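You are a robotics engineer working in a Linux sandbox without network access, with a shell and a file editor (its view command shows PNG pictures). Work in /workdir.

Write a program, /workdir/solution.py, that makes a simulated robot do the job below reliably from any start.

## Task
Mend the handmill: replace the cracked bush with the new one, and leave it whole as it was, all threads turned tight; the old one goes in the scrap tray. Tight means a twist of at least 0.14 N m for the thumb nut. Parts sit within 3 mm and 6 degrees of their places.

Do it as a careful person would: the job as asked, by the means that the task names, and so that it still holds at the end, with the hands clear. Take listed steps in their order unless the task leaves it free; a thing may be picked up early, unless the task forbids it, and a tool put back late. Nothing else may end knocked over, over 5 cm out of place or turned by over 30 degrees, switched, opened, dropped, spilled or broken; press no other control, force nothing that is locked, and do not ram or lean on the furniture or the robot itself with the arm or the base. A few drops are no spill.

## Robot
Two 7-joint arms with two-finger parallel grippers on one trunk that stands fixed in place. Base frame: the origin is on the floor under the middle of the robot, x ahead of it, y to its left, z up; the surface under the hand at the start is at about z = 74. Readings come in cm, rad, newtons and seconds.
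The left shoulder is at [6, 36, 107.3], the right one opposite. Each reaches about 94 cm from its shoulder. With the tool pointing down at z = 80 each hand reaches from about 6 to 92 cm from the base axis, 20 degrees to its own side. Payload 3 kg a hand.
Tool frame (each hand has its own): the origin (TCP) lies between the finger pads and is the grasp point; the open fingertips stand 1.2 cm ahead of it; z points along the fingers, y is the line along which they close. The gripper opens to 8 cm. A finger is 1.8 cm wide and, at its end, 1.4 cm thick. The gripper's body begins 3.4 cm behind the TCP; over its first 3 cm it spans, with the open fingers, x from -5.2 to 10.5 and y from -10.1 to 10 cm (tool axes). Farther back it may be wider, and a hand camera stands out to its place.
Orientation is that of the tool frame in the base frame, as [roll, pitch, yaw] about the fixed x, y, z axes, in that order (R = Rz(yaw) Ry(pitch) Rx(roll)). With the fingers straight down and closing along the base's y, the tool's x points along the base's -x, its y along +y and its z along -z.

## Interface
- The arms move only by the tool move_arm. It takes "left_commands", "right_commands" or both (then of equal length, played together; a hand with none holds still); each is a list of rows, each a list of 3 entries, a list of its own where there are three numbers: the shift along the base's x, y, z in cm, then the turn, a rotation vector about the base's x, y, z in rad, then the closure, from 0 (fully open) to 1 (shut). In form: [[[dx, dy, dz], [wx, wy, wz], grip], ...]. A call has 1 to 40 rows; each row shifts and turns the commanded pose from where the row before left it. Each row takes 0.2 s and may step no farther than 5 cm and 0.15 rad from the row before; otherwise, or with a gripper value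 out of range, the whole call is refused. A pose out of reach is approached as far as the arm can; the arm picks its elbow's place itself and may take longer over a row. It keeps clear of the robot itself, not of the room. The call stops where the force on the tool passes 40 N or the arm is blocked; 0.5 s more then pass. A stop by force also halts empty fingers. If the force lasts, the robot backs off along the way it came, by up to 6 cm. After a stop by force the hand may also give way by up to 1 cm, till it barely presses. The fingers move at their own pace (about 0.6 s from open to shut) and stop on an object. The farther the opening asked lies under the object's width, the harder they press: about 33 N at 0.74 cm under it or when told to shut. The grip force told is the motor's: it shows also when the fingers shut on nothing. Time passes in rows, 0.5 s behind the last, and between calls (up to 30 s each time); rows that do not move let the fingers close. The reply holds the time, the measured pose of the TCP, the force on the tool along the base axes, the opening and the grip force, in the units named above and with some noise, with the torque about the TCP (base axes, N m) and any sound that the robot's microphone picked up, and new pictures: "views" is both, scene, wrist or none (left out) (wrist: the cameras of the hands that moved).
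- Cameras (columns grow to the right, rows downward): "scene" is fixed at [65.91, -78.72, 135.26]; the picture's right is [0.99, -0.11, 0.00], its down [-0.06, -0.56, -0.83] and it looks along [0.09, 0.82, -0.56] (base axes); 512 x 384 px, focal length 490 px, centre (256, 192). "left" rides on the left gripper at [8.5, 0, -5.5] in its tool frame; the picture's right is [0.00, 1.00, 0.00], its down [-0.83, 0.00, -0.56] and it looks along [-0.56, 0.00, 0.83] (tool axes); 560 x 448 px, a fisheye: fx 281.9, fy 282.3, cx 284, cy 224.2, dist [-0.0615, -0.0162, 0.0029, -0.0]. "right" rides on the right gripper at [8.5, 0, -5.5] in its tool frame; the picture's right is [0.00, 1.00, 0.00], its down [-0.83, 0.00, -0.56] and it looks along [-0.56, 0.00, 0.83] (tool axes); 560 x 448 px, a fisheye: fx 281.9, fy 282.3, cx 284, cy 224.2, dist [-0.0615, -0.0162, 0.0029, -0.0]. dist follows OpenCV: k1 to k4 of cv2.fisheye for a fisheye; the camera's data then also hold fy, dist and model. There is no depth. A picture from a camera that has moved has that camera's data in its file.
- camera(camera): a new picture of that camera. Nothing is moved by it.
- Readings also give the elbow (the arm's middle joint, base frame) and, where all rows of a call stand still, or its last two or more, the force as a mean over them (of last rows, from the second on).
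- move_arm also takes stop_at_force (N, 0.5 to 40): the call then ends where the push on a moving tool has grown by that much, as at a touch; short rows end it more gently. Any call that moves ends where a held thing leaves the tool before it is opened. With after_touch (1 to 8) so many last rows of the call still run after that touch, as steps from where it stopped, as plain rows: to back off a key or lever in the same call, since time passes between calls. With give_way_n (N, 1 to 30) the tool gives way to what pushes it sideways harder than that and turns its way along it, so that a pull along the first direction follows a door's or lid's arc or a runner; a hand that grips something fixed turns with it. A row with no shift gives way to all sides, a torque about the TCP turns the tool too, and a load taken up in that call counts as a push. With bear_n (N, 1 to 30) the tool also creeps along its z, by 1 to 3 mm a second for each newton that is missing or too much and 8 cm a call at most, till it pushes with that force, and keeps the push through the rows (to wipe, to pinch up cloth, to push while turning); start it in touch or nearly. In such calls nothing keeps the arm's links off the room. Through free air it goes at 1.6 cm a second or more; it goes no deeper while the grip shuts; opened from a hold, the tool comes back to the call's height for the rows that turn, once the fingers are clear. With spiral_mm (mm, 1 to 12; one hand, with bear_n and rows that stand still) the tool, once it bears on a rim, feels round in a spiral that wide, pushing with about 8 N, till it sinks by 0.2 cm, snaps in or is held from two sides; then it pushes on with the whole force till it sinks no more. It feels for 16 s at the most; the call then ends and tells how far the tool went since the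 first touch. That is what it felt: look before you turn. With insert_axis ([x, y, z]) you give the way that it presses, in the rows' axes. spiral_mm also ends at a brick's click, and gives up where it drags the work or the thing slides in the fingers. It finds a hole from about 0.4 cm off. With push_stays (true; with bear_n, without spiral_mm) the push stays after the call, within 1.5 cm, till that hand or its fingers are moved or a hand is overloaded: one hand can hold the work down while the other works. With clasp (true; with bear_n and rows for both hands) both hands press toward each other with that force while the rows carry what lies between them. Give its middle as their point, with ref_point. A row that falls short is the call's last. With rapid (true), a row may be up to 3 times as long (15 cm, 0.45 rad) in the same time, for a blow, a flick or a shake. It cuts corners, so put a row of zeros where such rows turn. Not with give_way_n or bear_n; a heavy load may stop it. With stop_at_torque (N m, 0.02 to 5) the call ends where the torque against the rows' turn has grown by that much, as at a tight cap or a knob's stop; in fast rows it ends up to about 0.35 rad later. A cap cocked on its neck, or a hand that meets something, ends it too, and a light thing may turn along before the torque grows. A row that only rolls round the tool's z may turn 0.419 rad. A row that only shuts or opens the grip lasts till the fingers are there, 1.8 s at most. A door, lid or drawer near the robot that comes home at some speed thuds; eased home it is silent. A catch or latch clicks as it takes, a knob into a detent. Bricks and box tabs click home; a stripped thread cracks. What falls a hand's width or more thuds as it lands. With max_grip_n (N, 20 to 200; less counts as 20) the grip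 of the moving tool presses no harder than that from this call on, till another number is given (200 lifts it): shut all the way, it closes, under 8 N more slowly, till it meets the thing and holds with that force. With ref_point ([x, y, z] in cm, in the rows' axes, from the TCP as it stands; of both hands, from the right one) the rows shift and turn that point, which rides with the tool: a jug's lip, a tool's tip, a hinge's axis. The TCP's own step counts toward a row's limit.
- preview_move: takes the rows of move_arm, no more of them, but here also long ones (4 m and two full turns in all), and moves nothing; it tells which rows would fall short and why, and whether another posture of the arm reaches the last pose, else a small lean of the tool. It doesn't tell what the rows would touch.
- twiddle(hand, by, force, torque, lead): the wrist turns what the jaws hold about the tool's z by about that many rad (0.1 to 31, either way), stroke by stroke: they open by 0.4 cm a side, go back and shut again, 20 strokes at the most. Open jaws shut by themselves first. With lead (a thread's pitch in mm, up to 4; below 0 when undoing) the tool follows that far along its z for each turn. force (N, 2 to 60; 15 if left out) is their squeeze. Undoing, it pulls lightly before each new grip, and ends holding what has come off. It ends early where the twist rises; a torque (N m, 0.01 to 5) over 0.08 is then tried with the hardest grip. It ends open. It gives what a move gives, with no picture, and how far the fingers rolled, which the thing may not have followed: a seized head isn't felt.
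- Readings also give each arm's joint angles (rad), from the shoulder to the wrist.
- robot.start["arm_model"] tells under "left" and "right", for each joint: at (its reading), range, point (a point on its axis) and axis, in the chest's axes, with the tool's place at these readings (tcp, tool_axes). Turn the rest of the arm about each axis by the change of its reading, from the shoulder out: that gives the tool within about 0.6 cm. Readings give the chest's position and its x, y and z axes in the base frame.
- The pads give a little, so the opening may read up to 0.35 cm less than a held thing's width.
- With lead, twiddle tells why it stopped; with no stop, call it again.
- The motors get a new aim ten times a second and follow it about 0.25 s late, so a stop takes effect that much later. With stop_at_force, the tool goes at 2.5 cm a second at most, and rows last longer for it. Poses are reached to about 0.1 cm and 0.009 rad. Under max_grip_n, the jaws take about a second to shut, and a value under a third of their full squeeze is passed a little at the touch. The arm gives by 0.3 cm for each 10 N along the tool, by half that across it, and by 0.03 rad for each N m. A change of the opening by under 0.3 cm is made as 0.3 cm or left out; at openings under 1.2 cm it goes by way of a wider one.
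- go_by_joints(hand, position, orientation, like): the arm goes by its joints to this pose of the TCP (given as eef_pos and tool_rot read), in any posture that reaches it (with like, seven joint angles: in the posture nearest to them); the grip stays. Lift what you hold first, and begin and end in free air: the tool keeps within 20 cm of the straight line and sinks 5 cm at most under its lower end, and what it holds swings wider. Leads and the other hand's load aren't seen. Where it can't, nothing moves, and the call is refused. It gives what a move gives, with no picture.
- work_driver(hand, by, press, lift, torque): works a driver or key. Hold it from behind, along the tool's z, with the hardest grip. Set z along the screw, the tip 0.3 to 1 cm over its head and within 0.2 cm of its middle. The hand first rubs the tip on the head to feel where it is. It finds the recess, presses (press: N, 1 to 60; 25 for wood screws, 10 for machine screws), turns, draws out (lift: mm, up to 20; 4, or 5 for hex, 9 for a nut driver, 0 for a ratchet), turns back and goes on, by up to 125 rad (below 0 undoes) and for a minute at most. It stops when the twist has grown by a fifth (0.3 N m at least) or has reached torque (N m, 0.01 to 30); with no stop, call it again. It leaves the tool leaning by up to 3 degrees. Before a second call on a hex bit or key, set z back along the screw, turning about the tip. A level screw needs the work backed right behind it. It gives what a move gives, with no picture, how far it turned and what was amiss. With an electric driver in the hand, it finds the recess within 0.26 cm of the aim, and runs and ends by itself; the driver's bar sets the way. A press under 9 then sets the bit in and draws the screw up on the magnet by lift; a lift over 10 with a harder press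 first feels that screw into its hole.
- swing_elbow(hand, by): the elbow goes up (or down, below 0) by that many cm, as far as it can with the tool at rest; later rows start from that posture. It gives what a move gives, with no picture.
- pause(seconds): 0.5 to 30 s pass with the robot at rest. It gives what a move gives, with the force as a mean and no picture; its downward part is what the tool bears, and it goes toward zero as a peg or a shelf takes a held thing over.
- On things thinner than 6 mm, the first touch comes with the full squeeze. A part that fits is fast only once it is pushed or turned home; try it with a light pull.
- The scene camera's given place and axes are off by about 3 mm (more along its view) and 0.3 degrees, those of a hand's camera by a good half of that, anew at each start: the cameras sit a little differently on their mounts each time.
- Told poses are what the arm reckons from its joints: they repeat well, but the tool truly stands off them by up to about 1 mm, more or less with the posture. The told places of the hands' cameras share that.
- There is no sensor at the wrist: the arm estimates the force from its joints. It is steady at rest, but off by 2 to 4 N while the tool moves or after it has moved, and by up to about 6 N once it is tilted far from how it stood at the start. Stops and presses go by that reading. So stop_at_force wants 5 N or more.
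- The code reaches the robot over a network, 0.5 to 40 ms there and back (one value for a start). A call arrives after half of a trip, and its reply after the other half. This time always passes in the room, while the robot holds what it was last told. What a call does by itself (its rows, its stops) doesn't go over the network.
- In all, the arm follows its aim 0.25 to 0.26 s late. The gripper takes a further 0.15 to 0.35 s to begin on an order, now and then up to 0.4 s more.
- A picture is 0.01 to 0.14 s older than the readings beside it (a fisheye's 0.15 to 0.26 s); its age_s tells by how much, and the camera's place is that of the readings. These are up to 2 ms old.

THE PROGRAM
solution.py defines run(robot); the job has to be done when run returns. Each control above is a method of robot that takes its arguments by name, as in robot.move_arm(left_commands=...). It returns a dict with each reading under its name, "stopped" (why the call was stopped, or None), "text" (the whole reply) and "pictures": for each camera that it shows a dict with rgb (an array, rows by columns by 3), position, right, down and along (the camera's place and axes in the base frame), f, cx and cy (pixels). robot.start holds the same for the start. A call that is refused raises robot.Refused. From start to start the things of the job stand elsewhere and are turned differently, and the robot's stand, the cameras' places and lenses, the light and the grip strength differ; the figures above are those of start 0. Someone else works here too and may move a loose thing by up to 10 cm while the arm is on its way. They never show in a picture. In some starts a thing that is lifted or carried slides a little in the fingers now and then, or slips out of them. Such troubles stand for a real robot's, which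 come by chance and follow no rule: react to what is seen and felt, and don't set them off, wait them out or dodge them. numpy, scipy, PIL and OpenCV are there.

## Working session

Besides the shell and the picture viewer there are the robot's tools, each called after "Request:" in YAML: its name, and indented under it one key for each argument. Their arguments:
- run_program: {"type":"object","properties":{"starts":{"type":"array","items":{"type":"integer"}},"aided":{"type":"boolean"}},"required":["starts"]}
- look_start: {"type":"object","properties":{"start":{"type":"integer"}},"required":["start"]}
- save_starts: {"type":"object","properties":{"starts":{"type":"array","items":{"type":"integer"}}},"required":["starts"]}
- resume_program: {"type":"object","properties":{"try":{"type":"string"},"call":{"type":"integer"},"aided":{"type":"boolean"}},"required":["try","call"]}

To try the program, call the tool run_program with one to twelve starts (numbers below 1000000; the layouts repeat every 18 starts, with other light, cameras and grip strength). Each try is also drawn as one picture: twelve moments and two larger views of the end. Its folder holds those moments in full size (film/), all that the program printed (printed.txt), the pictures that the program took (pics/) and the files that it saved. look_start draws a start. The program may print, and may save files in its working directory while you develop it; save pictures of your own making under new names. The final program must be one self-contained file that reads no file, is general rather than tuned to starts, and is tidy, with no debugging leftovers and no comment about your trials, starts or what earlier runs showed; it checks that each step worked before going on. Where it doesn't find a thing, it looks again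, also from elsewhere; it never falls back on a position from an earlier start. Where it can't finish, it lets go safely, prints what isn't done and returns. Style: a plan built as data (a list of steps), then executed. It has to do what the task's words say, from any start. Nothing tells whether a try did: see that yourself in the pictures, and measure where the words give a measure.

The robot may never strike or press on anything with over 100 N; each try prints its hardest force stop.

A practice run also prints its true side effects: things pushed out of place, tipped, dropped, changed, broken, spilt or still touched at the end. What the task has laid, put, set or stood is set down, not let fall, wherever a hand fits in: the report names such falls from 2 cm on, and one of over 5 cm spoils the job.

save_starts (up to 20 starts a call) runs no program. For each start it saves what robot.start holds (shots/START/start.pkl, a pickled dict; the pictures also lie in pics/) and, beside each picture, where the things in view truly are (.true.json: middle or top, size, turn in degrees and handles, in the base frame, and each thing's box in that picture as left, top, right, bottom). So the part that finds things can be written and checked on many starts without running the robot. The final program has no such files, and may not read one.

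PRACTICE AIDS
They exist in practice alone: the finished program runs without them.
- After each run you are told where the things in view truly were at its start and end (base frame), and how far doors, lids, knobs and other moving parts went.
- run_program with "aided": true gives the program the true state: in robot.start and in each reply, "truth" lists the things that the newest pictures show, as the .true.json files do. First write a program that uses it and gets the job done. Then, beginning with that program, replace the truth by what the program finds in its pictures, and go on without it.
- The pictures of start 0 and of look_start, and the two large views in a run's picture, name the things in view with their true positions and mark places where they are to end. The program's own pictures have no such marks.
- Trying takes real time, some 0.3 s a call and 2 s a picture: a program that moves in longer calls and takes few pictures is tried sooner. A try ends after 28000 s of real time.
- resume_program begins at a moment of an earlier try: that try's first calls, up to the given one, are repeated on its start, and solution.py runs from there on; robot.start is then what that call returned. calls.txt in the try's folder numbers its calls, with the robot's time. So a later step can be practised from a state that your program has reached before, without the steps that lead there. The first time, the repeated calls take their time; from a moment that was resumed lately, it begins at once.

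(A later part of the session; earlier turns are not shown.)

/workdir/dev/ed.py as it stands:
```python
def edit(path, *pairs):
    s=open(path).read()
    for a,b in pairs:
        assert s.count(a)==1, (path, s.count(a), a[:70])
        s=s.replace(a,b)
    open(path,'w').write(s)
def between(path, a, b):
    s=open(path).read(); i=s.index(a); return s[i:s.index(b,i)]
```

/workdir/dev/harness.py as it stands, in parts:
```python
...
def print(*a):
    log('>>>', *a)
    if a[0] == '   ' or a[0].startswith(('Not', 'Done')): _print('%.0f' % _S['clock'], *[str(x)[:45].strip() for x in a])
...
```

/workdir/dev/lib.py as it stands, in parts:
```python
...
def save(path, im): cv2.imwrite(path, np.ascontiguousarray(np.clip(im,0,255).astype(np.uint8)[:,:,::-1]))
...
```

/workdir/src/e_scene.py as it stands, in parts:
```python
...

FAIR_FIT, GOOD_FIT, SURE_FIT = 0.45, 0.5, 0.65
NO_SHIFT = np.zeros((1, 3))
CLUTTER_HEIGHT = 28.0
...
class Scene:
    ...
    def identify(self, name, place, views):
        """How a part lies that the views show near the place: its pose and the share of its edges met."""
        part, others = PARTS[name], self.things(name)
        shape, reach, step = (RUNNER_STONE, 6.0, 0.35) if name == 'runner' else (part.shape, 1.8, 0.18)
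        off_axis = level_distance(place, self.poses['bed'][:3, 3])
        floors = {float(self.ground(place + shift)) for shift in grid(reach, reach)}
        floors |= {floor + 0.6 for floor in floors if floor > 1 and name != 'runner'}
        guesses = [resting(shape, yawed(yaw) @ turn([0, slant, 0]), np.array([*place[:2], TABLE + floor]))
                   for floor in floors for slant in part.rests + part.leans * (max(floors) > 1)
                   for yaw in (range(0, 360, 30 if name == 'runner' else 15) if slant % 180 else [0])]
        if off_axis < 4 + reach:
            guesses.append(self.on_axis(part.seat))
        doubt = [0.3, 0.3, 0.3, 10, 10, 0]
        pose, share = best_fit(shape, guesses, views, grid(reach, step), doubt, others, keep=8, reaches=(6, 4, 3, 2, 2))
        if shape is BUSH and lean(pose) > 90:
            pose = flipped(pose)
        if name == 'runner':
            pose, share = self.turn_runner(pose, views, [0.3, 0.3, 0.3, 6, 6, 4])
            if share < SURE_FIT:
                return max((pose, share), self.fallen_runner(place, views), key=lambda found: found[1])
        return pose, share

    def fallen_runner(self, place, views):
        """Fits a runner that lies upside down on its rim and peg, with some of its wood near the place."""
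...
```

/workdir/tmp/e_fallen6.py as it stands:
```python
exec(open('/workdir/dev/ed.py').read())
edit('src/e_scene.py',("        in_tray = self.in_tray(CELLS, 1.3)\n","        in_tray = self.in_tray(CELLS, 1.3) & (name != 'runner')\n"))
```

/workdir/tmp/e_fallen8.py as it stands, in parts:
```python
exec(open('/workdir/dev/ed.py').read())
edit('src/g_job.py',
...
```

```bash
cd /workdir && cat src/g_job.py | sed -n 330,640p
```

```text
            arm.go(tool, step=0.5, stop_at_force=7)
            self.check_load()
            arm.settle(tool, apply(self.load.pose, mouth))
            above = start
            for force in (7.0, 13.0):
                arm.feel(-above - 0.15, force)
                self.check_load()
                self.measure_load()
                above = (arm.pose @ self.load.pose - target)[2, 3]
                if above < 0.25 or (above < start - 1.5 and self.load_above(target) < 0.6):
                    return
                if above > start - 0.9:
                    break
            arm.feel(start - above, force=25, step=0.5)
            self.check_load()
        raise Trouble('the %s does not go onto the spindle' % self.load.name)

    def put_down(self, goal, target):
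        scene, (arm, name, _, _) = self.scene, self.load
        rise = self.planner.rise(name, goal) if goal == 'spindle' else 4.0
        self.travel(arm, raised(target @ inverse(self.load.pose), 3.0 if name == 'thumb nut' else rise))
        view = self.measure_load()
        holder = {'spindle': 'bed', 'tray': 'tray'}.get(goal)
        if holder:
            target = self.confirm(holder, view) @ target
        self.confirm_neighbours(view, holder)
        (self.slip_over_spindle if goal == 'spindle' else self.lower)(target)
        self.let_go()
        self.astray.discard(name)
        scene.put(name, settled(name, target))
        if arm.go(raised(arm.aim, HOVER), step=1.5):
            raise Trouble('the %s hand was held back' % arm.side)
        self.confirm(name, arm.look())

    def unload(self, goals):
        """Sets the held part down at the first of the goals that its hand can serve."""
        arm = self.load.arm
        for goal in dict.fromkeys(goals):
            way = self.choose(self.planner.placings(self.load, goal, arm.pose[:3, 3]))
            if way and (goal != 'spindle' or arm.calibrated):
                return self.put_down(goal, way.choice)
        raise Trouble('there is no place to set the %s down' % self.load.name)

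    def right_runner(self):
        """Stands up a runner that has fallen upside down."""
        way = self.choose(self.planner.rightings())
        if way is None:
            return self.out_of_reach('runner')
        arm, (_, tool, *swing) = way.arm, way.poses
        self.hover(arm, tool, PEG_OPENING)
        self.come_down(arm, tool)
        self.take_hold(arm, 'runner', PARTS['runner'].width)
        arm.follow([pose for a, b in itertools.pairwise([arm.aim, *swing]) for pose in arm.way(a, b, 0.8)])
        self.check_load()
        self.let_go()
        self.scene.put('runner', way.choice)
        self.scene.missing.add('runner')
        arm.go(raised(arm.aim, HOVER), step=1.5)
        self.search('runner')

    # turning the nut

    def at_nut(self):
        """Brings a hand's open fingers around the nut; returns the hand and its pose there."""
        while (way := self.choose(self.planner.wrenches())) and not way.arm.calibrated:
            self.calibrate(way.arm)
        if way is None:
            raise Trouble('no hand can turn the nut')
        arm, tool = way.arm, way.choice
        view = self.hover(arm, tool, NUT_OPENING + 0.6, 'bed')
        tool = self.confirm('bed', view) @ tool
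        self.confirm('runner', view)
        self.come_down(arm, tool)
        return arm, arm.aim

    def strokes_between(self, height):
        """How many strokes the nut is away from this height on the thread."""
        return int(abs(self.scene.poses['thumb nut'][2, 3] - TABLE - height) / PITCH * 360 / STROKE)

    def strokes(self, arm, middle, sense, count, push=0.0):
        """Turns the nut by so many strokes, anticlockwise for sense 1, pushing it down by so much."""
        swing = 20.5 if lean(middle) > 179.5 and not push else 8.0
        first, last = spun(middle, -sense * STROKE / 2), spun(middle, sense * STROKE / 2)
        pushed = [raised(first, -push)] if push else []
        forth = [first, *pushed, *arm.way(raised(first, -push), raised(last, -push), swing=swing)]
        back = [forth[-1], *arm.way(forth[-1], first, swing=swing)]
        for done in range(0, count, 4):
            poses = [arm.aim, *arm.way(arm.aim, first), *forth]
            openings = [NUT_OPENING] * (len(poses) - len(forth)) + [0.0] * len(forth)
            more = min(count - done, 4) - 1
            openings += ([NUT_OPENING] * len(back) + [0.0] * len(forth)) * more
            if arm.follow(poses + (back + forth) * more, openings) or abs(arm.gap - PARTS['thumb nut'].width) > 0.4:
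                arm.set_fingers(NUT_OPENING + 0.6)
                self.lose('thumb nut')

    @staticmethod
    def comes_off(arm):
        """Pulls lightly at the nut, and goes on lifting if it follows."""
        start, before = arm.aim, arm.pose[2, 3]
        arm.go(raised(start, 0.3), step=0.1)
        if arm.pose[2, 3] - before > 0.15 and not arm.feel(1.0, step=0.15):
            return True
        arm.go(start, step=0.2)
        return False

    @staticmethod
    def slow_stroke(arm, middle, opening):
        """A tightening stroke in short steps; returns the gaps and the twists read after them."""
        arm.set_fingers(NUT_OPENING)
        arm.go(spun(middle, STROKE / 2))
        arm.set_fingers(opening)
        readings = []
        for angle in np.linspace(STROKE / 2, -STROKE / 2, 9)[1:]:
            arm.go(spun(middle, angle), swing=4.0)
            readings.append((arm.gap, arm.reading('ft_torque')[2]))
        return np.transpose(readings)

    def is_tight(self, arm, middle):
        """A tight nut stands while the pads ride over its knurl, and bears more than the twist asked."""
        gaps, twists = self.slow_stroke(arm, middle, 0.0)
        if (gaps - np.minimum.accumulate(gaps)).max() < 0.035:
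            return False
        _, idle = self.slow_stroke(arm, middle, NUT_OPENING)
        return np.mean(twists - idle) > TIGHT

    def nut_height(self, arm):
        """Lets go of the nut and measures how far it stands above its seat."""
        scene = self.scene
        arm.set_fingers(NUT_OPENING + 0.6)
        arm.go(raised(arm.aim, HOVER), step=1.5)
        view = arm.look()
        self.confirm('bed', view)
        pose, share = best_fit(NUT, [scene.on_axis(NUT_SEAT)], [view], np.outer(np.arange(-0.3, 1.6, 0.1), UP),
                               [0.02, 0.02, 0.3, 0, 0, 0], scene.things('thumb nut'))
        if share < GOOD_FIT:
            self.lose('thumb nut')
        scene.put('thumb nut', pose)
        return pose[2, 3] - TABLE - NUT_SEAT

    # the steps

    def take_stock(self):
        scene = self.scene
        for station in STATIONS:
            scene.forget()
            views = self.overview(station)
            scene.chart_table(views)
            bed = scene.find_bed(views)
            if bed is None or not self.find_tray(views):
                continue
            scene.put('bed', bed)
            for name, height in (('cracked bush', PLATEAU), ('runner', PLATEAU), ('thumb nut', NUT_SEAT)):
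                scene.put(name, scene.on_axis(height))
            scene.chart_table(views)
            if self.find_mill(views) and scene.runner_yaw is not None:
                return self.find_part('new bush', bed[:3, 3], views)
        scene.forget()
        raise Trouble('the mill or the tray is nowhere to be seen')

    def unscrew(self):
        name = 'thumb nut'
        if self.load or self.scene.place_of(name) != 'spindle':
            return
        arm, middle = self.at_nut()
        self.strokes(arm, middle, 1, self.strokes_between(THREAD_START) - 6)
        for _ in range(16):
            self.strokes(arm, middle, 1, 3)
            held = inverse(arm.pose) @ self.scene.on_axis(THREAD_START)
            if self.comes_off(arm):
                del self.scene.poses[name]
                self.load = Load(arm, name, held, PARTS[name].width)
                return self.check_load()
        self.nut_height(arm)
        raise Trouble('the thumb nut does not come off')

    def is_at(self, name, goal):
        scene = self.scene
        if self.load or scene.place_of(name) != goal:
            return False
        pose = scene.poses[name]
        if goal == 'spindle':
            askew = name == 'runner' and abs(wrap(heading(pose[:3, 0]) - scene.runner_yaw)) > 4
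            return standing(pose) and pose[2, 3] - TABLE < PARTS[name].seat + 0.3 and not askew
        return goal == 'tray' or standing(pose)

    def bring(self, name, goal):
        """Takes a part to the goal: by way of the table where it must be stood up or change hands.

        A part that has merely fallen into its place is taken up again and set down properly.
        """
        scene = self.scene
        for _ in range(6):
            there = self.is_at(name, goal)
            if there and name not in self.astray:
                return
            stages = [goal] if there else list(dict.fromkeys([goal, 'middle', 'table']))
            if not self.load:
                if name == 'runner' and lean(scene.poses[name]) > 90:
                    self.right_runner()
                    continue
                if goal == 'spindle' and lean(scene.poses[name]) > 35:
                    stages = ['table']
                while stages and not (way := self.choose(self.planner.transfers(name, stages[0]))):
                    del stages[0]
                if not way:
                    return None if there else self.out_of_reach(name)
                if 'spindle' in (stages[0], scene.place_of(name)) and not way.arm.calibrated:
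                    self.calibrate(way.arm)
                    continue
                self.pick(name, way.choice)
            self.unload([*stages, 'table'])
        if not self.is_at(name, goal):
            raise Trouble('the %s does not stay where it is put' % name)

    def out_of_reach(self, name):
        """Gives up on a part for now. If the runner may be in the way, plans to take that elsewhere."""
        scene, stack = self.scene, self.scene.stack()
        beside = level_distance(scene.poses[name][:3, 3], scene.poses['bed'][:3, 3]) < 15
        if name != 'runner' and name not in stack and not self.detour:
            if 'runner' in stack and beside:
                self.astray.add(name)
                self.detour = [('runner', 'table'), (name, 'table')] + [('runner', 'spindle')] * ('new bush' in stack)
            elif 'runner' not in stack and scene.hindrance(name, scene.poses['runner'][:3, 3]) > 2:
                self.astray.add('runner')
                self.detour = [('runner', 'table')]
        scene.missing.add(name)
        raise Trouble('no hand can take the %s' % name)

    def screw_tight(self):
        self.bring('thumb nut', 'spindle')
        arm, middle = self.at_nut()
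        self.strokes(arm, middle, -1, 3, push=0.12)
        self.strokes(arm, middle, -1, self.strokes_between(NUT_SEAT) - 7)
        for _ in range(10):
            if self.is_tight(arm, middle):
                break
            self.strokes(arm, middle, -1, 2)
        else:
            self.nut_height(arm)
            raise Trouble('the thumb nut does not get tight')
        if self.nut_height(arm) > 0.25:
            raise Trouble('the thumb nut is tight above its seat')

    def withdraw(self):
        for arm in self.arms:
            self.go_home(arm)

    # getting over troubles

    def recover(self):
        """Finds again what has been lost, with both hands free. What was only hard to see is noted as unmoved."""
        scene = self.scene
        if scene.missing and self.load:
            self.unload(['table'])
        for name in SHAPES:
            if name in scene.missing and name in scene.poses:
                before = scene.poses[name]
                self.unmoved.discard(name)
                self.search(name)
                if name not in self.astray and np.linalg.norm((scene.poses[name] - before)[:3, 3]) < 0.7:
                    self.unmoved.add(name)
        while self.detour:
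            self.bring(*self.detour[0])
            del self.detour[0]

    def attempt(self, action, arguments):
        self.unmoved.clear()
        for _ in range(TRIES):
            try:
                self.recover()
                action(self, *arguments)
                return True
            except Trouble as trouble:
                print('   ', trouble)
        return False

    def give_up(self):
        """Sets down what is held, or else opens the fingers, and takes the hands away."""
        ways_out = (lambda: self.load and self.unload(['table']), lambda: self.load and self.let_go(), self.withdraw)
        for way_out in ways_out:
            try:
                way_out()
            except Trouble as trouble:
                print('   ', trouble)


PLAN = [
    ('find the mill, the tray and the new bush', Job.take_stock),
    ('unscrew the thumb nut', Job.unscrew),
    ('lay the thumb nut aside', Job.bring, 'thumb nut', 'table'),
    ('lift off the runner', Job.bring, 'runner', 'table'),
    ('put the cracked bush in the scrap tray', Job.bring, 'cracked bush', 'tray'),
    ('put the new bush on the spindle', Job.bring, 'new bush', 'spindle'),
    ('put the runner back', Job.bring, 'runner', 'spindle'),
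    ('put the thumb nut back and turn it tight', Job.screw_tight),
    ('take the hands away', Job.withdraw),
]


def run(robot):
    job = Job(robot)
    for index, (title, action, *arguments) in enumerate(PLAN):
        print(title)
        if not job.attempt(action, arguments):
            job.give_up()
            print('Not done:', '; '.join(step[0] for step in PLAN[index:]))
            return
    print('Done: the handmill is mended.')
```

```bash
cd /workdir && cat > tmp/e40.py <<'EOF'
exec(open('dev/ed.py').read())
edit('src/e_scene.py',
("FAIR_FIT, GOOD_FIT, SURE_FIT = 0.45, 0.5, 0.65\n", "FAIR_FIT, GOOD_FIT, CLEAR_FIT, SURE_FIT = 0.45, 0.5, 0.57, 0.65\n"),
("""                return max((pose, share), self.fallen_runner(place, views), key=lambda found: found[1])
""", """                fallen, its_share = self.fallen_runner(place, views)
                if its_share > max(share, CLEAR_FIT):
                    return fallen, its_share
"""))
EOF
python3 tmp/e40.py && ./build.sh && awk 'length>120' solution.py && wc -l solution.py && python3 -m pyflakes solution.py; head -40 solution.py; grep -n "open(\|pickle\|truth" solution.py; cp -r src tmp/src_040
```

```text
1889 solution.py
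1889 solution.py
"""Mends the handmill: swaps its cracked bush for the new one and puts it together again.

Lengths are in cm and angles in degrees. Parts are found by their colours, then measured by
fitting the edges of their shapes to pictures from the hand cameras.
"""
import functools
import itertools
import math
from collections import namedtuple

import cv2
import numpy as np
from scipy import ndimage
from scipy.spatial.transform import Rotation

TABLE = 74.0
UP = np.array([0.0, 0.0, 1.0])


# ---------------------------------------------------------------- geometry

def unit(v):
    return v / np.maximum(np.linalg.norm(v, axis=-1, keepdims=True), 1e-9)


def wrap(angle):
    return (angle + 180.0) % 360.0 - 180.0


def heading(v):
    return math.degrees(math.atan2(v[1], v[0]))


def towards(angle):
    return np.array([math.cos(math.radians(angle)), math.sin(math.radians(angle)), 0.0])


def angle_between(a, b):
    return math.degrees(math.acos(np.clip(unit(a) @ unit(b), -1.0, 1.0)))
python3.13: No module named pyflakes
```

Request:
run_program:
  starts: [600,601,602,603,604,605,606,607,608,609,610,611]

```text
start 600: the program ran to its end; ended at 621 s after 233 calls; force stops 0; side effects: none; picture: runs/040_start600/film.png
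truly, at the start (base frame, cm): bed stone middle [71.3, -0.2, 79.6], turned -107.0 degrees; new bush middle [74.1, -19.1, 75.8], turned -119.0 degrees; runner stone middle [71.3, -0.2, 84.5], turned 43.0 degrees; thumb nut middle [71.3, -0.2, 84.9], turned -107.0 degrees; cracked bush middle [71.3, -0.2, 80.8], turned -107.0 degrees; scrap tray top [68.9, 23.5, 74.4], turned -61.0 degrees; scrap tray middle [68.9, 23.5, 75.1], turned -61.0 degrees
truly, at the end (base frame, cm): bed stone middle [71.3, -0.1, 79.6], turned -107.0 degrees; new bush middle [71.3, -0.2, 80.8], turned -105.0 degrees; runner stone middle [71.2, -0.1, 84.5], turned 42.0 degrees; thumb nut middle [71.3, -0.1, 84.9], turned -20.0 degrees; cracked bush middle [68.8, 23.5, 76.2], turned -50.0 degrees; scrap tray top [68.9, 23.5, 74.4], turned -61.0 degrees
find the mill, the tray and the new bush
unscrew the thumb nut
lay the thumb nut aside
lift off the runner
put the cracked bush in the scrap tray
    the cracked bush slipped out of the fingers
put the new bush on the spindle
put the runner back
put the thumb nut back and turn it tight
take the hands away
Done: the handmill is mended.

start 601: the program ran to its end; ended at 618 s after 231 calls; force stops 0; side effects: none; picture: runs/040_start601/film.png
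truly, at the start (base frame, cm): bed stone middle [76.7, -5.9, 79.6], turned -126.0 degrees; new bush middle [78.1, -22.3, 75.8], turned 40.0 degrees; runner stone middle [76.7, -5.9, 84.5], turned 24.0 degrees; thumb nut middle [76.7, -5.9, 84.9], turned -126.0 degrees; cracked bush middle [76.7, -5.9, 80.8], turned -126.0 degrees; scrap tray top [90.3, 16.0, 74.4], turned -58.0 degrees; scrap tray middle [90.3, 16.0, 75.1], turned -58.0 degrees
truly, at the end (base frame, cm): bed stone middle [76.7, -5.8, 79.6], turned -126.0 degrees; runner stone middle [76.7, -5.8, 84.5], turned 26.0 degrees; thumb nut middle [76.7, -5.8, 84.9], turned -55.0 degrees; cracked bush middle [89.2, 17.7, 76.2], turned -115.0 degrees; scrap tray top [90.3, 16.0, 74.4], turned -58.0 degrees
find the mill, the tray and the new bush
unscrew the thumb nut
lay the thumb nut aside
lift off the runner
put the cracked bush in the scrap tray
put the new bush on the spindle
put the runner back
put the thumb nut back and turn it tight
take the hands away
Done: the handmill is mended.

start 602: the program ran to its end; ended at 546 s after 216 calls; force stops 0; side effects: none; picture: runs/040_start602/film.png
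truly, at the start (base frame, cm): bed stone middle [67.0, -11.8, 79.6], turned -90.0 degrees; new bush middle [80.4, -18.6, 75.8], turned -111.0 degrees; runner stone middle [67.0, -11.8, 84.5], turned 60.0 degrees; thumb nut middle [67.0, -11.8, 84.9], turned -90.0 degrees; cracked bush middle [67.0, -11.8, 80.8], turned -90.0 degrees; scrap tray top [72.2, 6.5, 74.4], turned -114.0 degrees; scrap tray middle [72.2, 6.5, 75.1], turned -114.0 degrees
truly, at the end (base frame, cm): bed stone middle [66.9, -11.8, 79.6], turned -90.0 degrees; new bush middle [66.8, -11.9, 80.8], turned -105.0 degrees; runner stone middle [66.8, -11.7, 84.5], turned 60.0 degrees; thumb nut middle [66.9, -11.8, 84.9], turned -53.0 degrees; cracked bush middle [72.0, 6.4, 76.2], turned -78.0 degrees; scrap tray top [72.2, 6.5, 74.4], turned -114.0 degrees
find the mill, the tray and the new bush
unscrew the thumb nut
lay the thumb nut aside
lift off the runner
put the cracked bush in the scrap tray
put the new bush on the spindle
put the runner back
put the thumb nut back and turn it tight
take the hands away
Done: the handmill is mended.

start 603: the program ran to its end; ended at 578 s after 214 calls; force stops 0; side effects: none; picture: runs/040_start603/film.png
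truly, at the start (base frame, cm): bed stone middle [75.6, -11.3, 79.6], turned -111.0 degrees; new bush middle [82.9, -28.3, 75.8], turned -155.0 degrees; runner stone middle [75.6, -11.3, 84.5], turned 39.0 degrees; thumb nut middle [75.6, -11.3, 84.9], turned -111.0 degrees; cracked bush middle [75.6, -11.3, 80.8], turned -111.0 degrees; scrap tray top [80.4, 16.6, 74.4], turned -85.0 degrees; scrap tray middle [80.4, 16.6, 75.1], turned -85.0 degrees
truly, at the end (base frame, cm): bed stone middle [75.6, -11.3, 79.6], turned -111.0 degrees; new bush middle [75.5, -11.3, 80.8], turned -137.0 degrees; runner stone middle [75.7, -11.2, 84.5], turned 39.0 degrees; thumb nut middle [75.6, -11.3, 84.9], turned -60.0 degrees; cracked bush middle [80.6, 16.7, 76.2], turned -96.0 degrees; scrap tray top [80.4, 16.6, 74.4], turned -85.0 degrees
find the mill, the tray and the new bush
unscrew the thumb nut
lay the thumb nut aside
lift off the runner
put the cracked bush in the scrap tray
put the new bush on the spindle
put the runner back
put the thumb nut back and turn it tight
take the hands away
Done: the handmill is mended.

start 604: the program ran to its end; ended at 581 s after 215 calls; force stops 0; side effects: none; picture: runs/040_start604/film.png
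truly, at the start (base frame, cm): bed stone middle [67.8, -0.4, 79.6], turned -119.0 degrees; new bush middle [87.4, 6.9, 75.8], turned 152.0 degrees; runner stone middle [67.8, -0.4, 84.5], turned 31.0 degrees; thumb nut middle [67.8, -0.4, 84.9], turned -119.0 degrees; cracked bush middle [67.8, -0.4, 80.8], turned -119.0 degrees; scrap tray top [71.8, 20.4, 74.4], turned -74.0 degrees; scrap tray middle [71.8, 20.4, 75.1], turned -74.0 degrees
truly, at the end (base frame, cm): bed stone middle [67.7, -0.3, 79.6], turned -119.0 degrees; new bush middle [67.7, -0.3, 80.8], turned -97.0 degrees; runner stone middle [67.6, -0.3, 84.5], turned 31.0 degrees; thumb nut middle [67.7, -0.3, 84.9], turned -88.0 degrees; cracked bush middle [71.6, 20.5, 76.2], turned -103.0 degrees; scrap tray top [71.8, 20.4, 74.4], turned -74.0 degrees
find the mill, the tray and the new bush
unscrew the thumb nut
lay the thumb nut aside
lift off the runner
put the cracked bush in the scrap tray
put the new bush on the spindle
put the runner back
put the thumb nut back and turn it tight
take the hands away
Done: the handmill is mended.

start 605: the program ran to its end; ended at 567 s after 212 calls; force stops 0; side effects: none; picture: runs/040_start605/film.png
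truly, at the start (base frame, cm): bed stone middle [74.6, -5.8, 79.6], turned -79.0 degrees; new bush middle [60.1, -25.6, 75.8], turned 116.0 degrees; runner stone middle [74.6, -5.8, 84.5], turned 71.0 degrees; thumb nut middle [74.6, -5.8, 84.9], turned -79.0 degrees; cracked bush middle [74.6, -5.8, 80.8], turned -79.0 degrees; scrap tray top [79.2, 15.3, 74.4], turned -115.0 degrees; scrap tray middle [79.2, 15.3, 75.1], turned -115.0 degrees
truly, at the end (base frame, cm): bed stone middle [74.4, -5.7, 79.6], turned -79.0 degrees; new bush middle [74.4, -5.7, 80.8], turned 125.0 degrees; runner stone middle [74.5, -5.7, 84.5], turned 70.0 degrees; thumb nut middle [74.4, -5.7, 84.9], turned -39.0 degrees; cracked bush middle [79.3, 15.2, 76.2], turned -66.0 degrees; scrap tray top [79.2, 15.3, 74.4], turned -115.0 degrees
find the mill, the tray and the new bush
unscrew the thumb nut
lay the thumb nut aside
lift off the runner
put the cracked bush in the scrap tray
put the new bush on the spindle
put the runner back
put the thumb nut back and turn it tight
take the hands away
Done: the handmill is mended.

start 606: the program ran to its end; ended at 630 s after 256 calls; force stops 0; side effects: none; picture: runs/040_start606/film.png
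truly, at the start (base frame, cm): bed stone middle [78.0, -6.5, 79.6], turned -117.0 degrees; new bush middle [58.9, -18.6, 75.8], turned 97.0 degrees; runner stone middle [78.0, -6.5, 84.5], turned 33.0 degrees; thumb nut middle [78.0, -6.5, 84.9], turned -117.0 degrees; cracked bush middle [78.0, -6.5, 80.8], turned -117.0 degrees; scrap tray top [87.7, 15.3, 74.4], turned -74.0 degrees
truly, at the end (base frame, cm): bed stone middle [78.1, -6.7, 79.6], turned -117.0 degrees; new bush middle [78.1, -6.7, 80.8], turned 103.0 degrees; runner stone middle [78.2, -6.7, 84.5], turned 34.0 degrees; thumb nut middle [78.1, -6.7, 84.9], turned -24.0 degrees; cracked bush middle [87.4, 17.1, 76.2], turned -100.0 degrees; scrap tray top [87.7, 15.3, 74.4], turned -74.0 degrees
find the mill, the tray and the new bush
unscrew the thumb nut
lay the thumb nut aside
lift off the runner
put the cracked bush in the scrap tray
put the new bush on the spindle
put the runner back
put the thumb nut back and turn it tight
take the hands away
Done: the handmill is mended.

start 607: the program ran to its end; ended at 588 s after 218 calls; force stops 0; side effects: none; picture: runs/040_start607/film.png
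truly, at the start (base frame, cm): bed stone middle [72.3, -15.6, 79.6], turned -83.0 degrees; new bush middle [63.9, -35.0, 75.8], turned 105.0 degrees; runner stone middle [72.3, -15.6, 84.5], turned 67.0 degrees; thumb nut middle [72.3, -15.6, 84.9], turned -83.0 degrees; cracked bush middle [72.3, -15.6, 80.8], turned -83.0 degrees; scrap tray top [81.3, 6.8, 74.4], turned -103.0 degrees
truly, at the end (base frame, cm): bed stone middle [72.2, -15.6, 79.6], turned -83.0 degrees; new bush middle [72.3, -15.6, 80.8], turned 123.0 degrees; runner stone middle [72.3, -15.6, 84.5], turned 67.0 degrees; thumb nut middle [72.2, -15.6, 84.9], turned -14.0 degrees; cracked bush middle [81.0, 4.8, 76.2], turned 80.0 degrees; scrap tray top [81.3, 6.8, 74.4], turned -103.0 degrees
find the mill, the tray and the new bush
unscrew the thumb nut
lay the thumb nut aside
lift off the runner
put the cracked bush in the scrap tray
put the new bush on the spindle
put the runner back
    the runner is not where it was
put the thumb nut back and turn it tight
take the hands away
Done: the handmill is mended.

start 608: the program ran to its end; ended at 538 s after 205 calls; force stops 0; side effects: none; picture: runs/040_start608/film.png
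truly, at the start (base frame, cm): bed stone middle [75.9, -8.8, 79.6], turned -76.0 degrees; new bush middle [85.8, -30.1, 75.8], turned 127.0 degrees; runner stone middle [75.9, -8.8, 84.5], turned 74.0 degrees; thumb nut middle [75.9, -8.8, 84.9], turned -76.0 degrees; cracked bush middle [75.9, -8.8, 80.8], turned -76.0 degrees; scrap tray top [69.3, 19.9, 74.4], turned -106.0 degrees; scrap tray middle [69.3, 19.9, 75.1], turned -106.0 degrees
truly, at the end (base frame, cm): bed stone middle [75.8, -8.8, 79.6], turned -76.0 degrees; new bush middle [75.9, -8.7, 80.8], turned 148.0 degrees; runner stone middle [75.8, -8.7, 84.5], turned 74.0 degrees; thumb nut middle [75.8, -8.8, 84.9], turned -39.0 degrees; cracked bush middle [69.0, 17.9, 76.2], turned 101.0 degrees; scrap tray top [69.3, 19.9, 74.4], turned -106.0 degrees
find the mill, the tray and the new bush
unscrew the thumb nut
lay the thumb nut aside
lift off the runner
put the cracked bush in the scrap tray
put the new bush on the spindle
put the runner back
put the thumb nut back and turn it tight
take the hands away
Done: the handmill is mended.

start 609: the program ran to its end; ended at 676 s after 221 calls; force stops 0; side effects: none; picture: runs/040_start609/film.png
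truly, at the start (base frame, cm): bed stone middle [82.9, -12.3, 79.6], turned -123.0 degrees; new bush middle [60.0, -13.4, 75.8], turned 45.0 degrees; runner stone middle [82.9, -12.3, 84.5], turned 27.0 degrees; thumb nut middle [82.9, -12.3, 84.9], turned -123.0 degrees; cracked bush middle [82.9, -12.3, 80.8], turned -123.0 degrees; scrap tray top [71.8, 14.1, 74.4], turned -85.0 degrees; scrap tray middle [71.8, 14.1, 75.1], turned -85.0 degrees
truly, at the end (base frame, cm): bed stone middle [82.9, -12.4, 79.6], turned -123.0 degrees; new bush middle [83.0, -12.4, 80.8], turned 39.0 degrees; runner stone middle [83.0, -12.4, 84.5], turned 27.0 degrees; thumb nut middle [82.9, -12.4, 84.9], turned -60.0 degrees; cracked bush middle [71.8, 13.8, 76.2], turned -102.0 degrees; scrap tray top [71.8, 14.1, 74.4], turned -85.0 degrees
find the mill, the tray and the new bush
unscrew the thumb nut
lay the thumb nut aside
lift off the runner
put the cracked bush in the scrap tray
put the new bush on the spindle
put the runner back
put the thumb nut back and turn it tight
take the hands away
Done: the handmill is mended.

start 610: the program ran to its end; ended at 563 s after 209 calls; force stops 0; side effects: none; picture: runs/040_start610/film.png
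truly, at the start (base frame, cm): bed stone middle [76.4, -4.0, 79.6], turned -74.0 degrees; new bush middle [91.6, -25.6, 75.8], turned -179.0 degrees; runner stone middle [76.4, -4.0, 84.5], turned 76.0 degrees; thumb nut middle [76.4, -4.0, 84.9], turned -74.0 degrees; cracked bush middle [76.4, -4.0, 80.8], turned -74.0 degrees; scrap tray top [64.8, 16.1, 74.4], turned -127.0 degrees; scrap tray middle [64.8, 16.1, 75.1], turned -127.0 degrees
truly, at the end (base frame, cm): bed stone middle [76.4, -4.0, 79.6], turned -75.0 degrees; new bush middle [76.4, -4.0, 80.8], turned -41.0 degrees; runner stone middle [76.4, -4.0, 84.5], turned 75.0 degrees; thumb nut middle [76.4, -4.0, 84.9], turned -35.0 degrees; cracked bush middle [64.7, 16.0, 76.2], turned -73.0 degrees; scrap tray top [64.8, 16.1, 74.4], turned -127.0 degrees
find the mill, the tray and the new bush
unscrew the thumb nut
lay the thumb nut aside
lift off the runner
put the cracked bush in the scrap tray
put the new bush on the spindle
put the runner back
put the thumb nut back and turn it tight
take the hands away
Done: the handmill is mended.

start 611: the program ran to its end; ended at 572 s after 217 calls; force stops 0; side effects: none; picture: runs/040_start611/film.png
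truly, at the start (base frame, cm): bed stone middle [68.4, -20.6, 79.6], turned -84.0 degrees; new bush middle [57.4, -36.8, 75.8], turned -178.0 degrees; runner stone middle [68.4, -20.6, 84.5], turned 66.0 degrees; thumb nut middle [68.4, -20.6, 84.9], turned -84.0 degrees; cracked bush middle [68.4, -20.6, 80.8], turned -84.0 degrees; scrap tray top [77.5, 7.8, 74.4], turned -94.0 degrees; scrap tray middle [77.5, 7.8, 75.1], turned -94.0 degrees
truly, at the end (base frame, cm): bed stone middle [68.4, -20.6, 79.6], turned -85.0 degrees; new bush middle [68.4, -20.7, 80.8], turned -164.0 degrees; runner stone middle [68.5, -20.7, 84.5], turned 65.0 degrees; thumb nut middle [68.4, -20.6, 84.9], turned -17.0 degrees; cracked bush middle [77.4, 5.8, 76.2], turned 67.0 degrees; scrap tray top [77.5, 7.8, 74.4], turned -94.0 degrees
find the mill, the tray and the new bush
unscrew the thumb nut
lay the thumb nut aside
lift off the runner
put the cracked bush in the scrap tray
put the new bush on the spindle
put the runner back
    the runner is not where it was
put the thumb nut back and turn it tight
take the hands away
Done: the handmill is mended.
```

View /workdir/runs/040_start601/film.png

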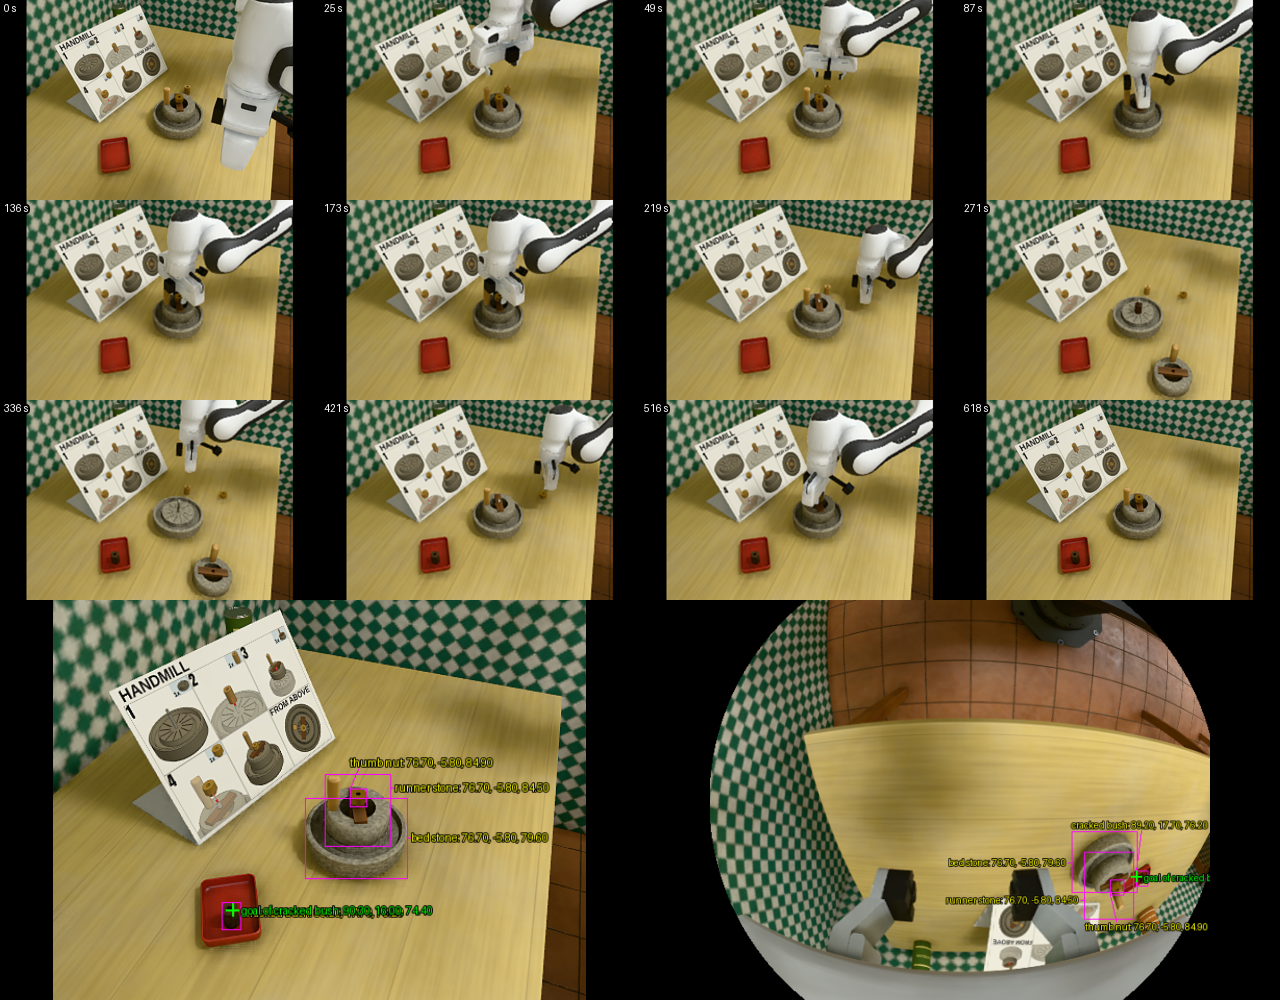

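View /workdir/runs/040_start600/film.png

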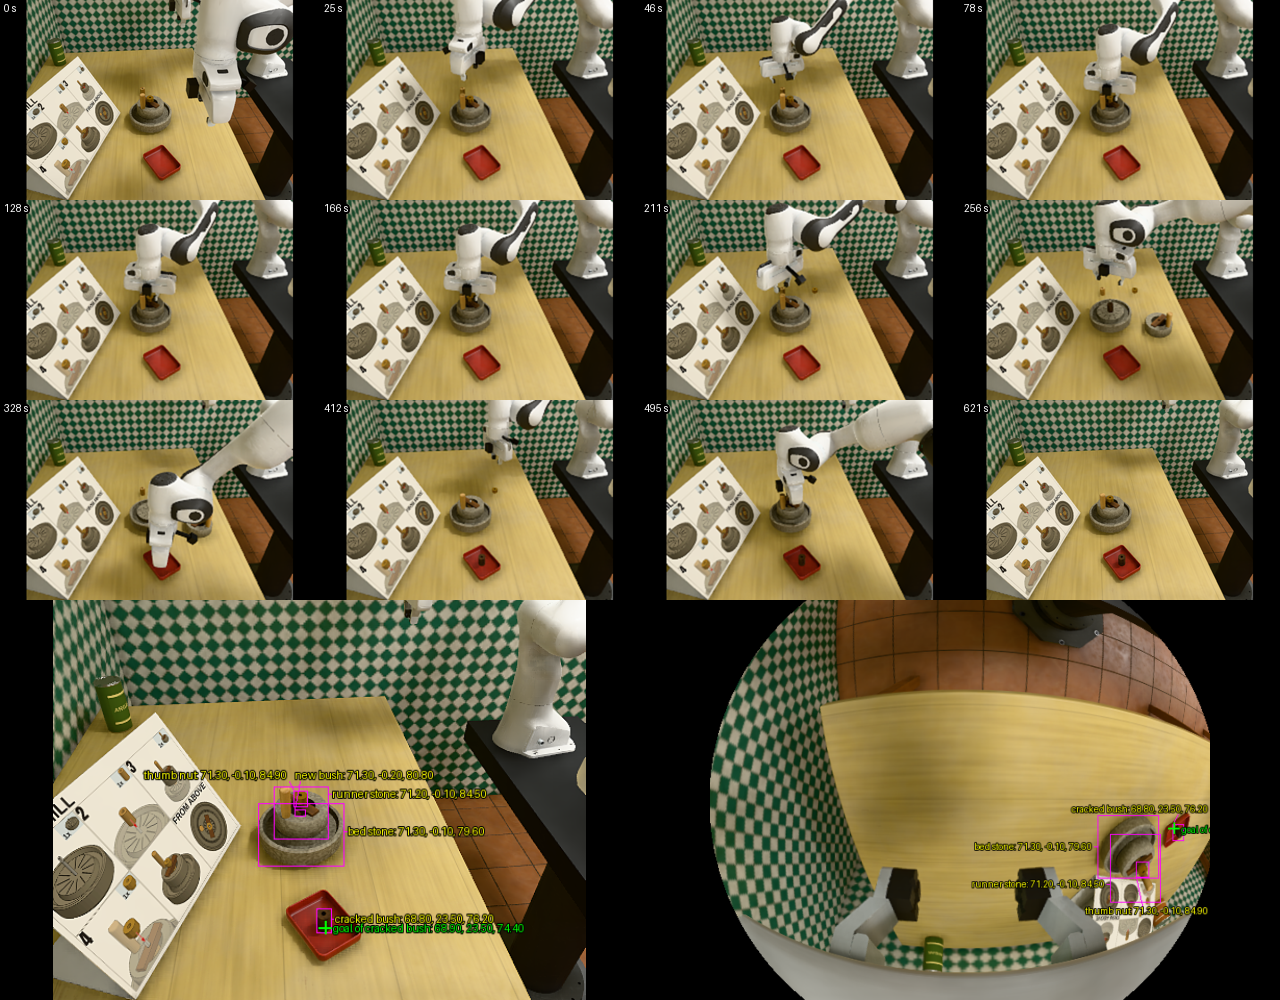

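```bash
cd /workdir && ls runs/040_start601 runs/040_start601/pics | head -80
```

```text
runs/040_start601:
calls.txt
film
film.png
pics
printed.txt
solution.py

runs/040_start601/pics:
000_left.json
000_left.png
000_right.json
000_right.png
000_scene.json
000_scene.png
003_left.json
003_left.png
008_right.json
008_right.png
011_right.json
011_right.png
014_right.json
014_right.png
017_right.json
017_right.png
020_right.json
020_right.png
023_right.json
023_right.png
026_right.json
026_right.png
029_right.json
029_right.png
034_right.json
034_right.png
065_right.json
065_right.png
072_right.json
072_right.png
077_right.json
077_right.png
088_right.json
088_right.png
094_right.json
094_right.png
099_left.json
099_left.png
101_left.json
101_left.png
104_left.json
104_left.png
109_left.json
109_left.png
118_left.json
118_left.png
125_left.json
125_left.png
131_right.json
131_right.png
133_right.json
133_right.png
141_right.json
141_right.png
147_right.json
147_right.png
150_right.json
150_right.png
154_right.json
154_right.png
164_right.json
164_right.png
168_right.json
168_right.png
174_right.json
174_right.png
181_right.json
181_right.png
184_right.json
184_right.png
188_right.json
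```

```bash
cd /workdir && python3 - <<'EOF'
from PIL import Image
import glob
fs=[f for f in sorted(glob.glob('runs/040_start601/pics/*.png')) if int(f.split('/')[-1][:3])>=141]
print([f.split('/')[-1] for f in fs])
fs=fs[:6]+fs[-3:]
W=Image.new('RGB',(560*3,448*3))
for i,f in enumerate(fs): W.paste(Image.open(f),((i%3)*560,(i//3)*448))
W.save('tmp/m601.png')
EOF
```

```text
['141_right.png', '147_right.png', '150_right.png', '154_right.png', '164_right.png', '168_right.png', '174_right.png', '181_right.png', '184_right.png', '188_right.png', '191_right.png', '199_right.png', '205_right.png', '208_right.png', '213_right.png', '267_right.png']
```

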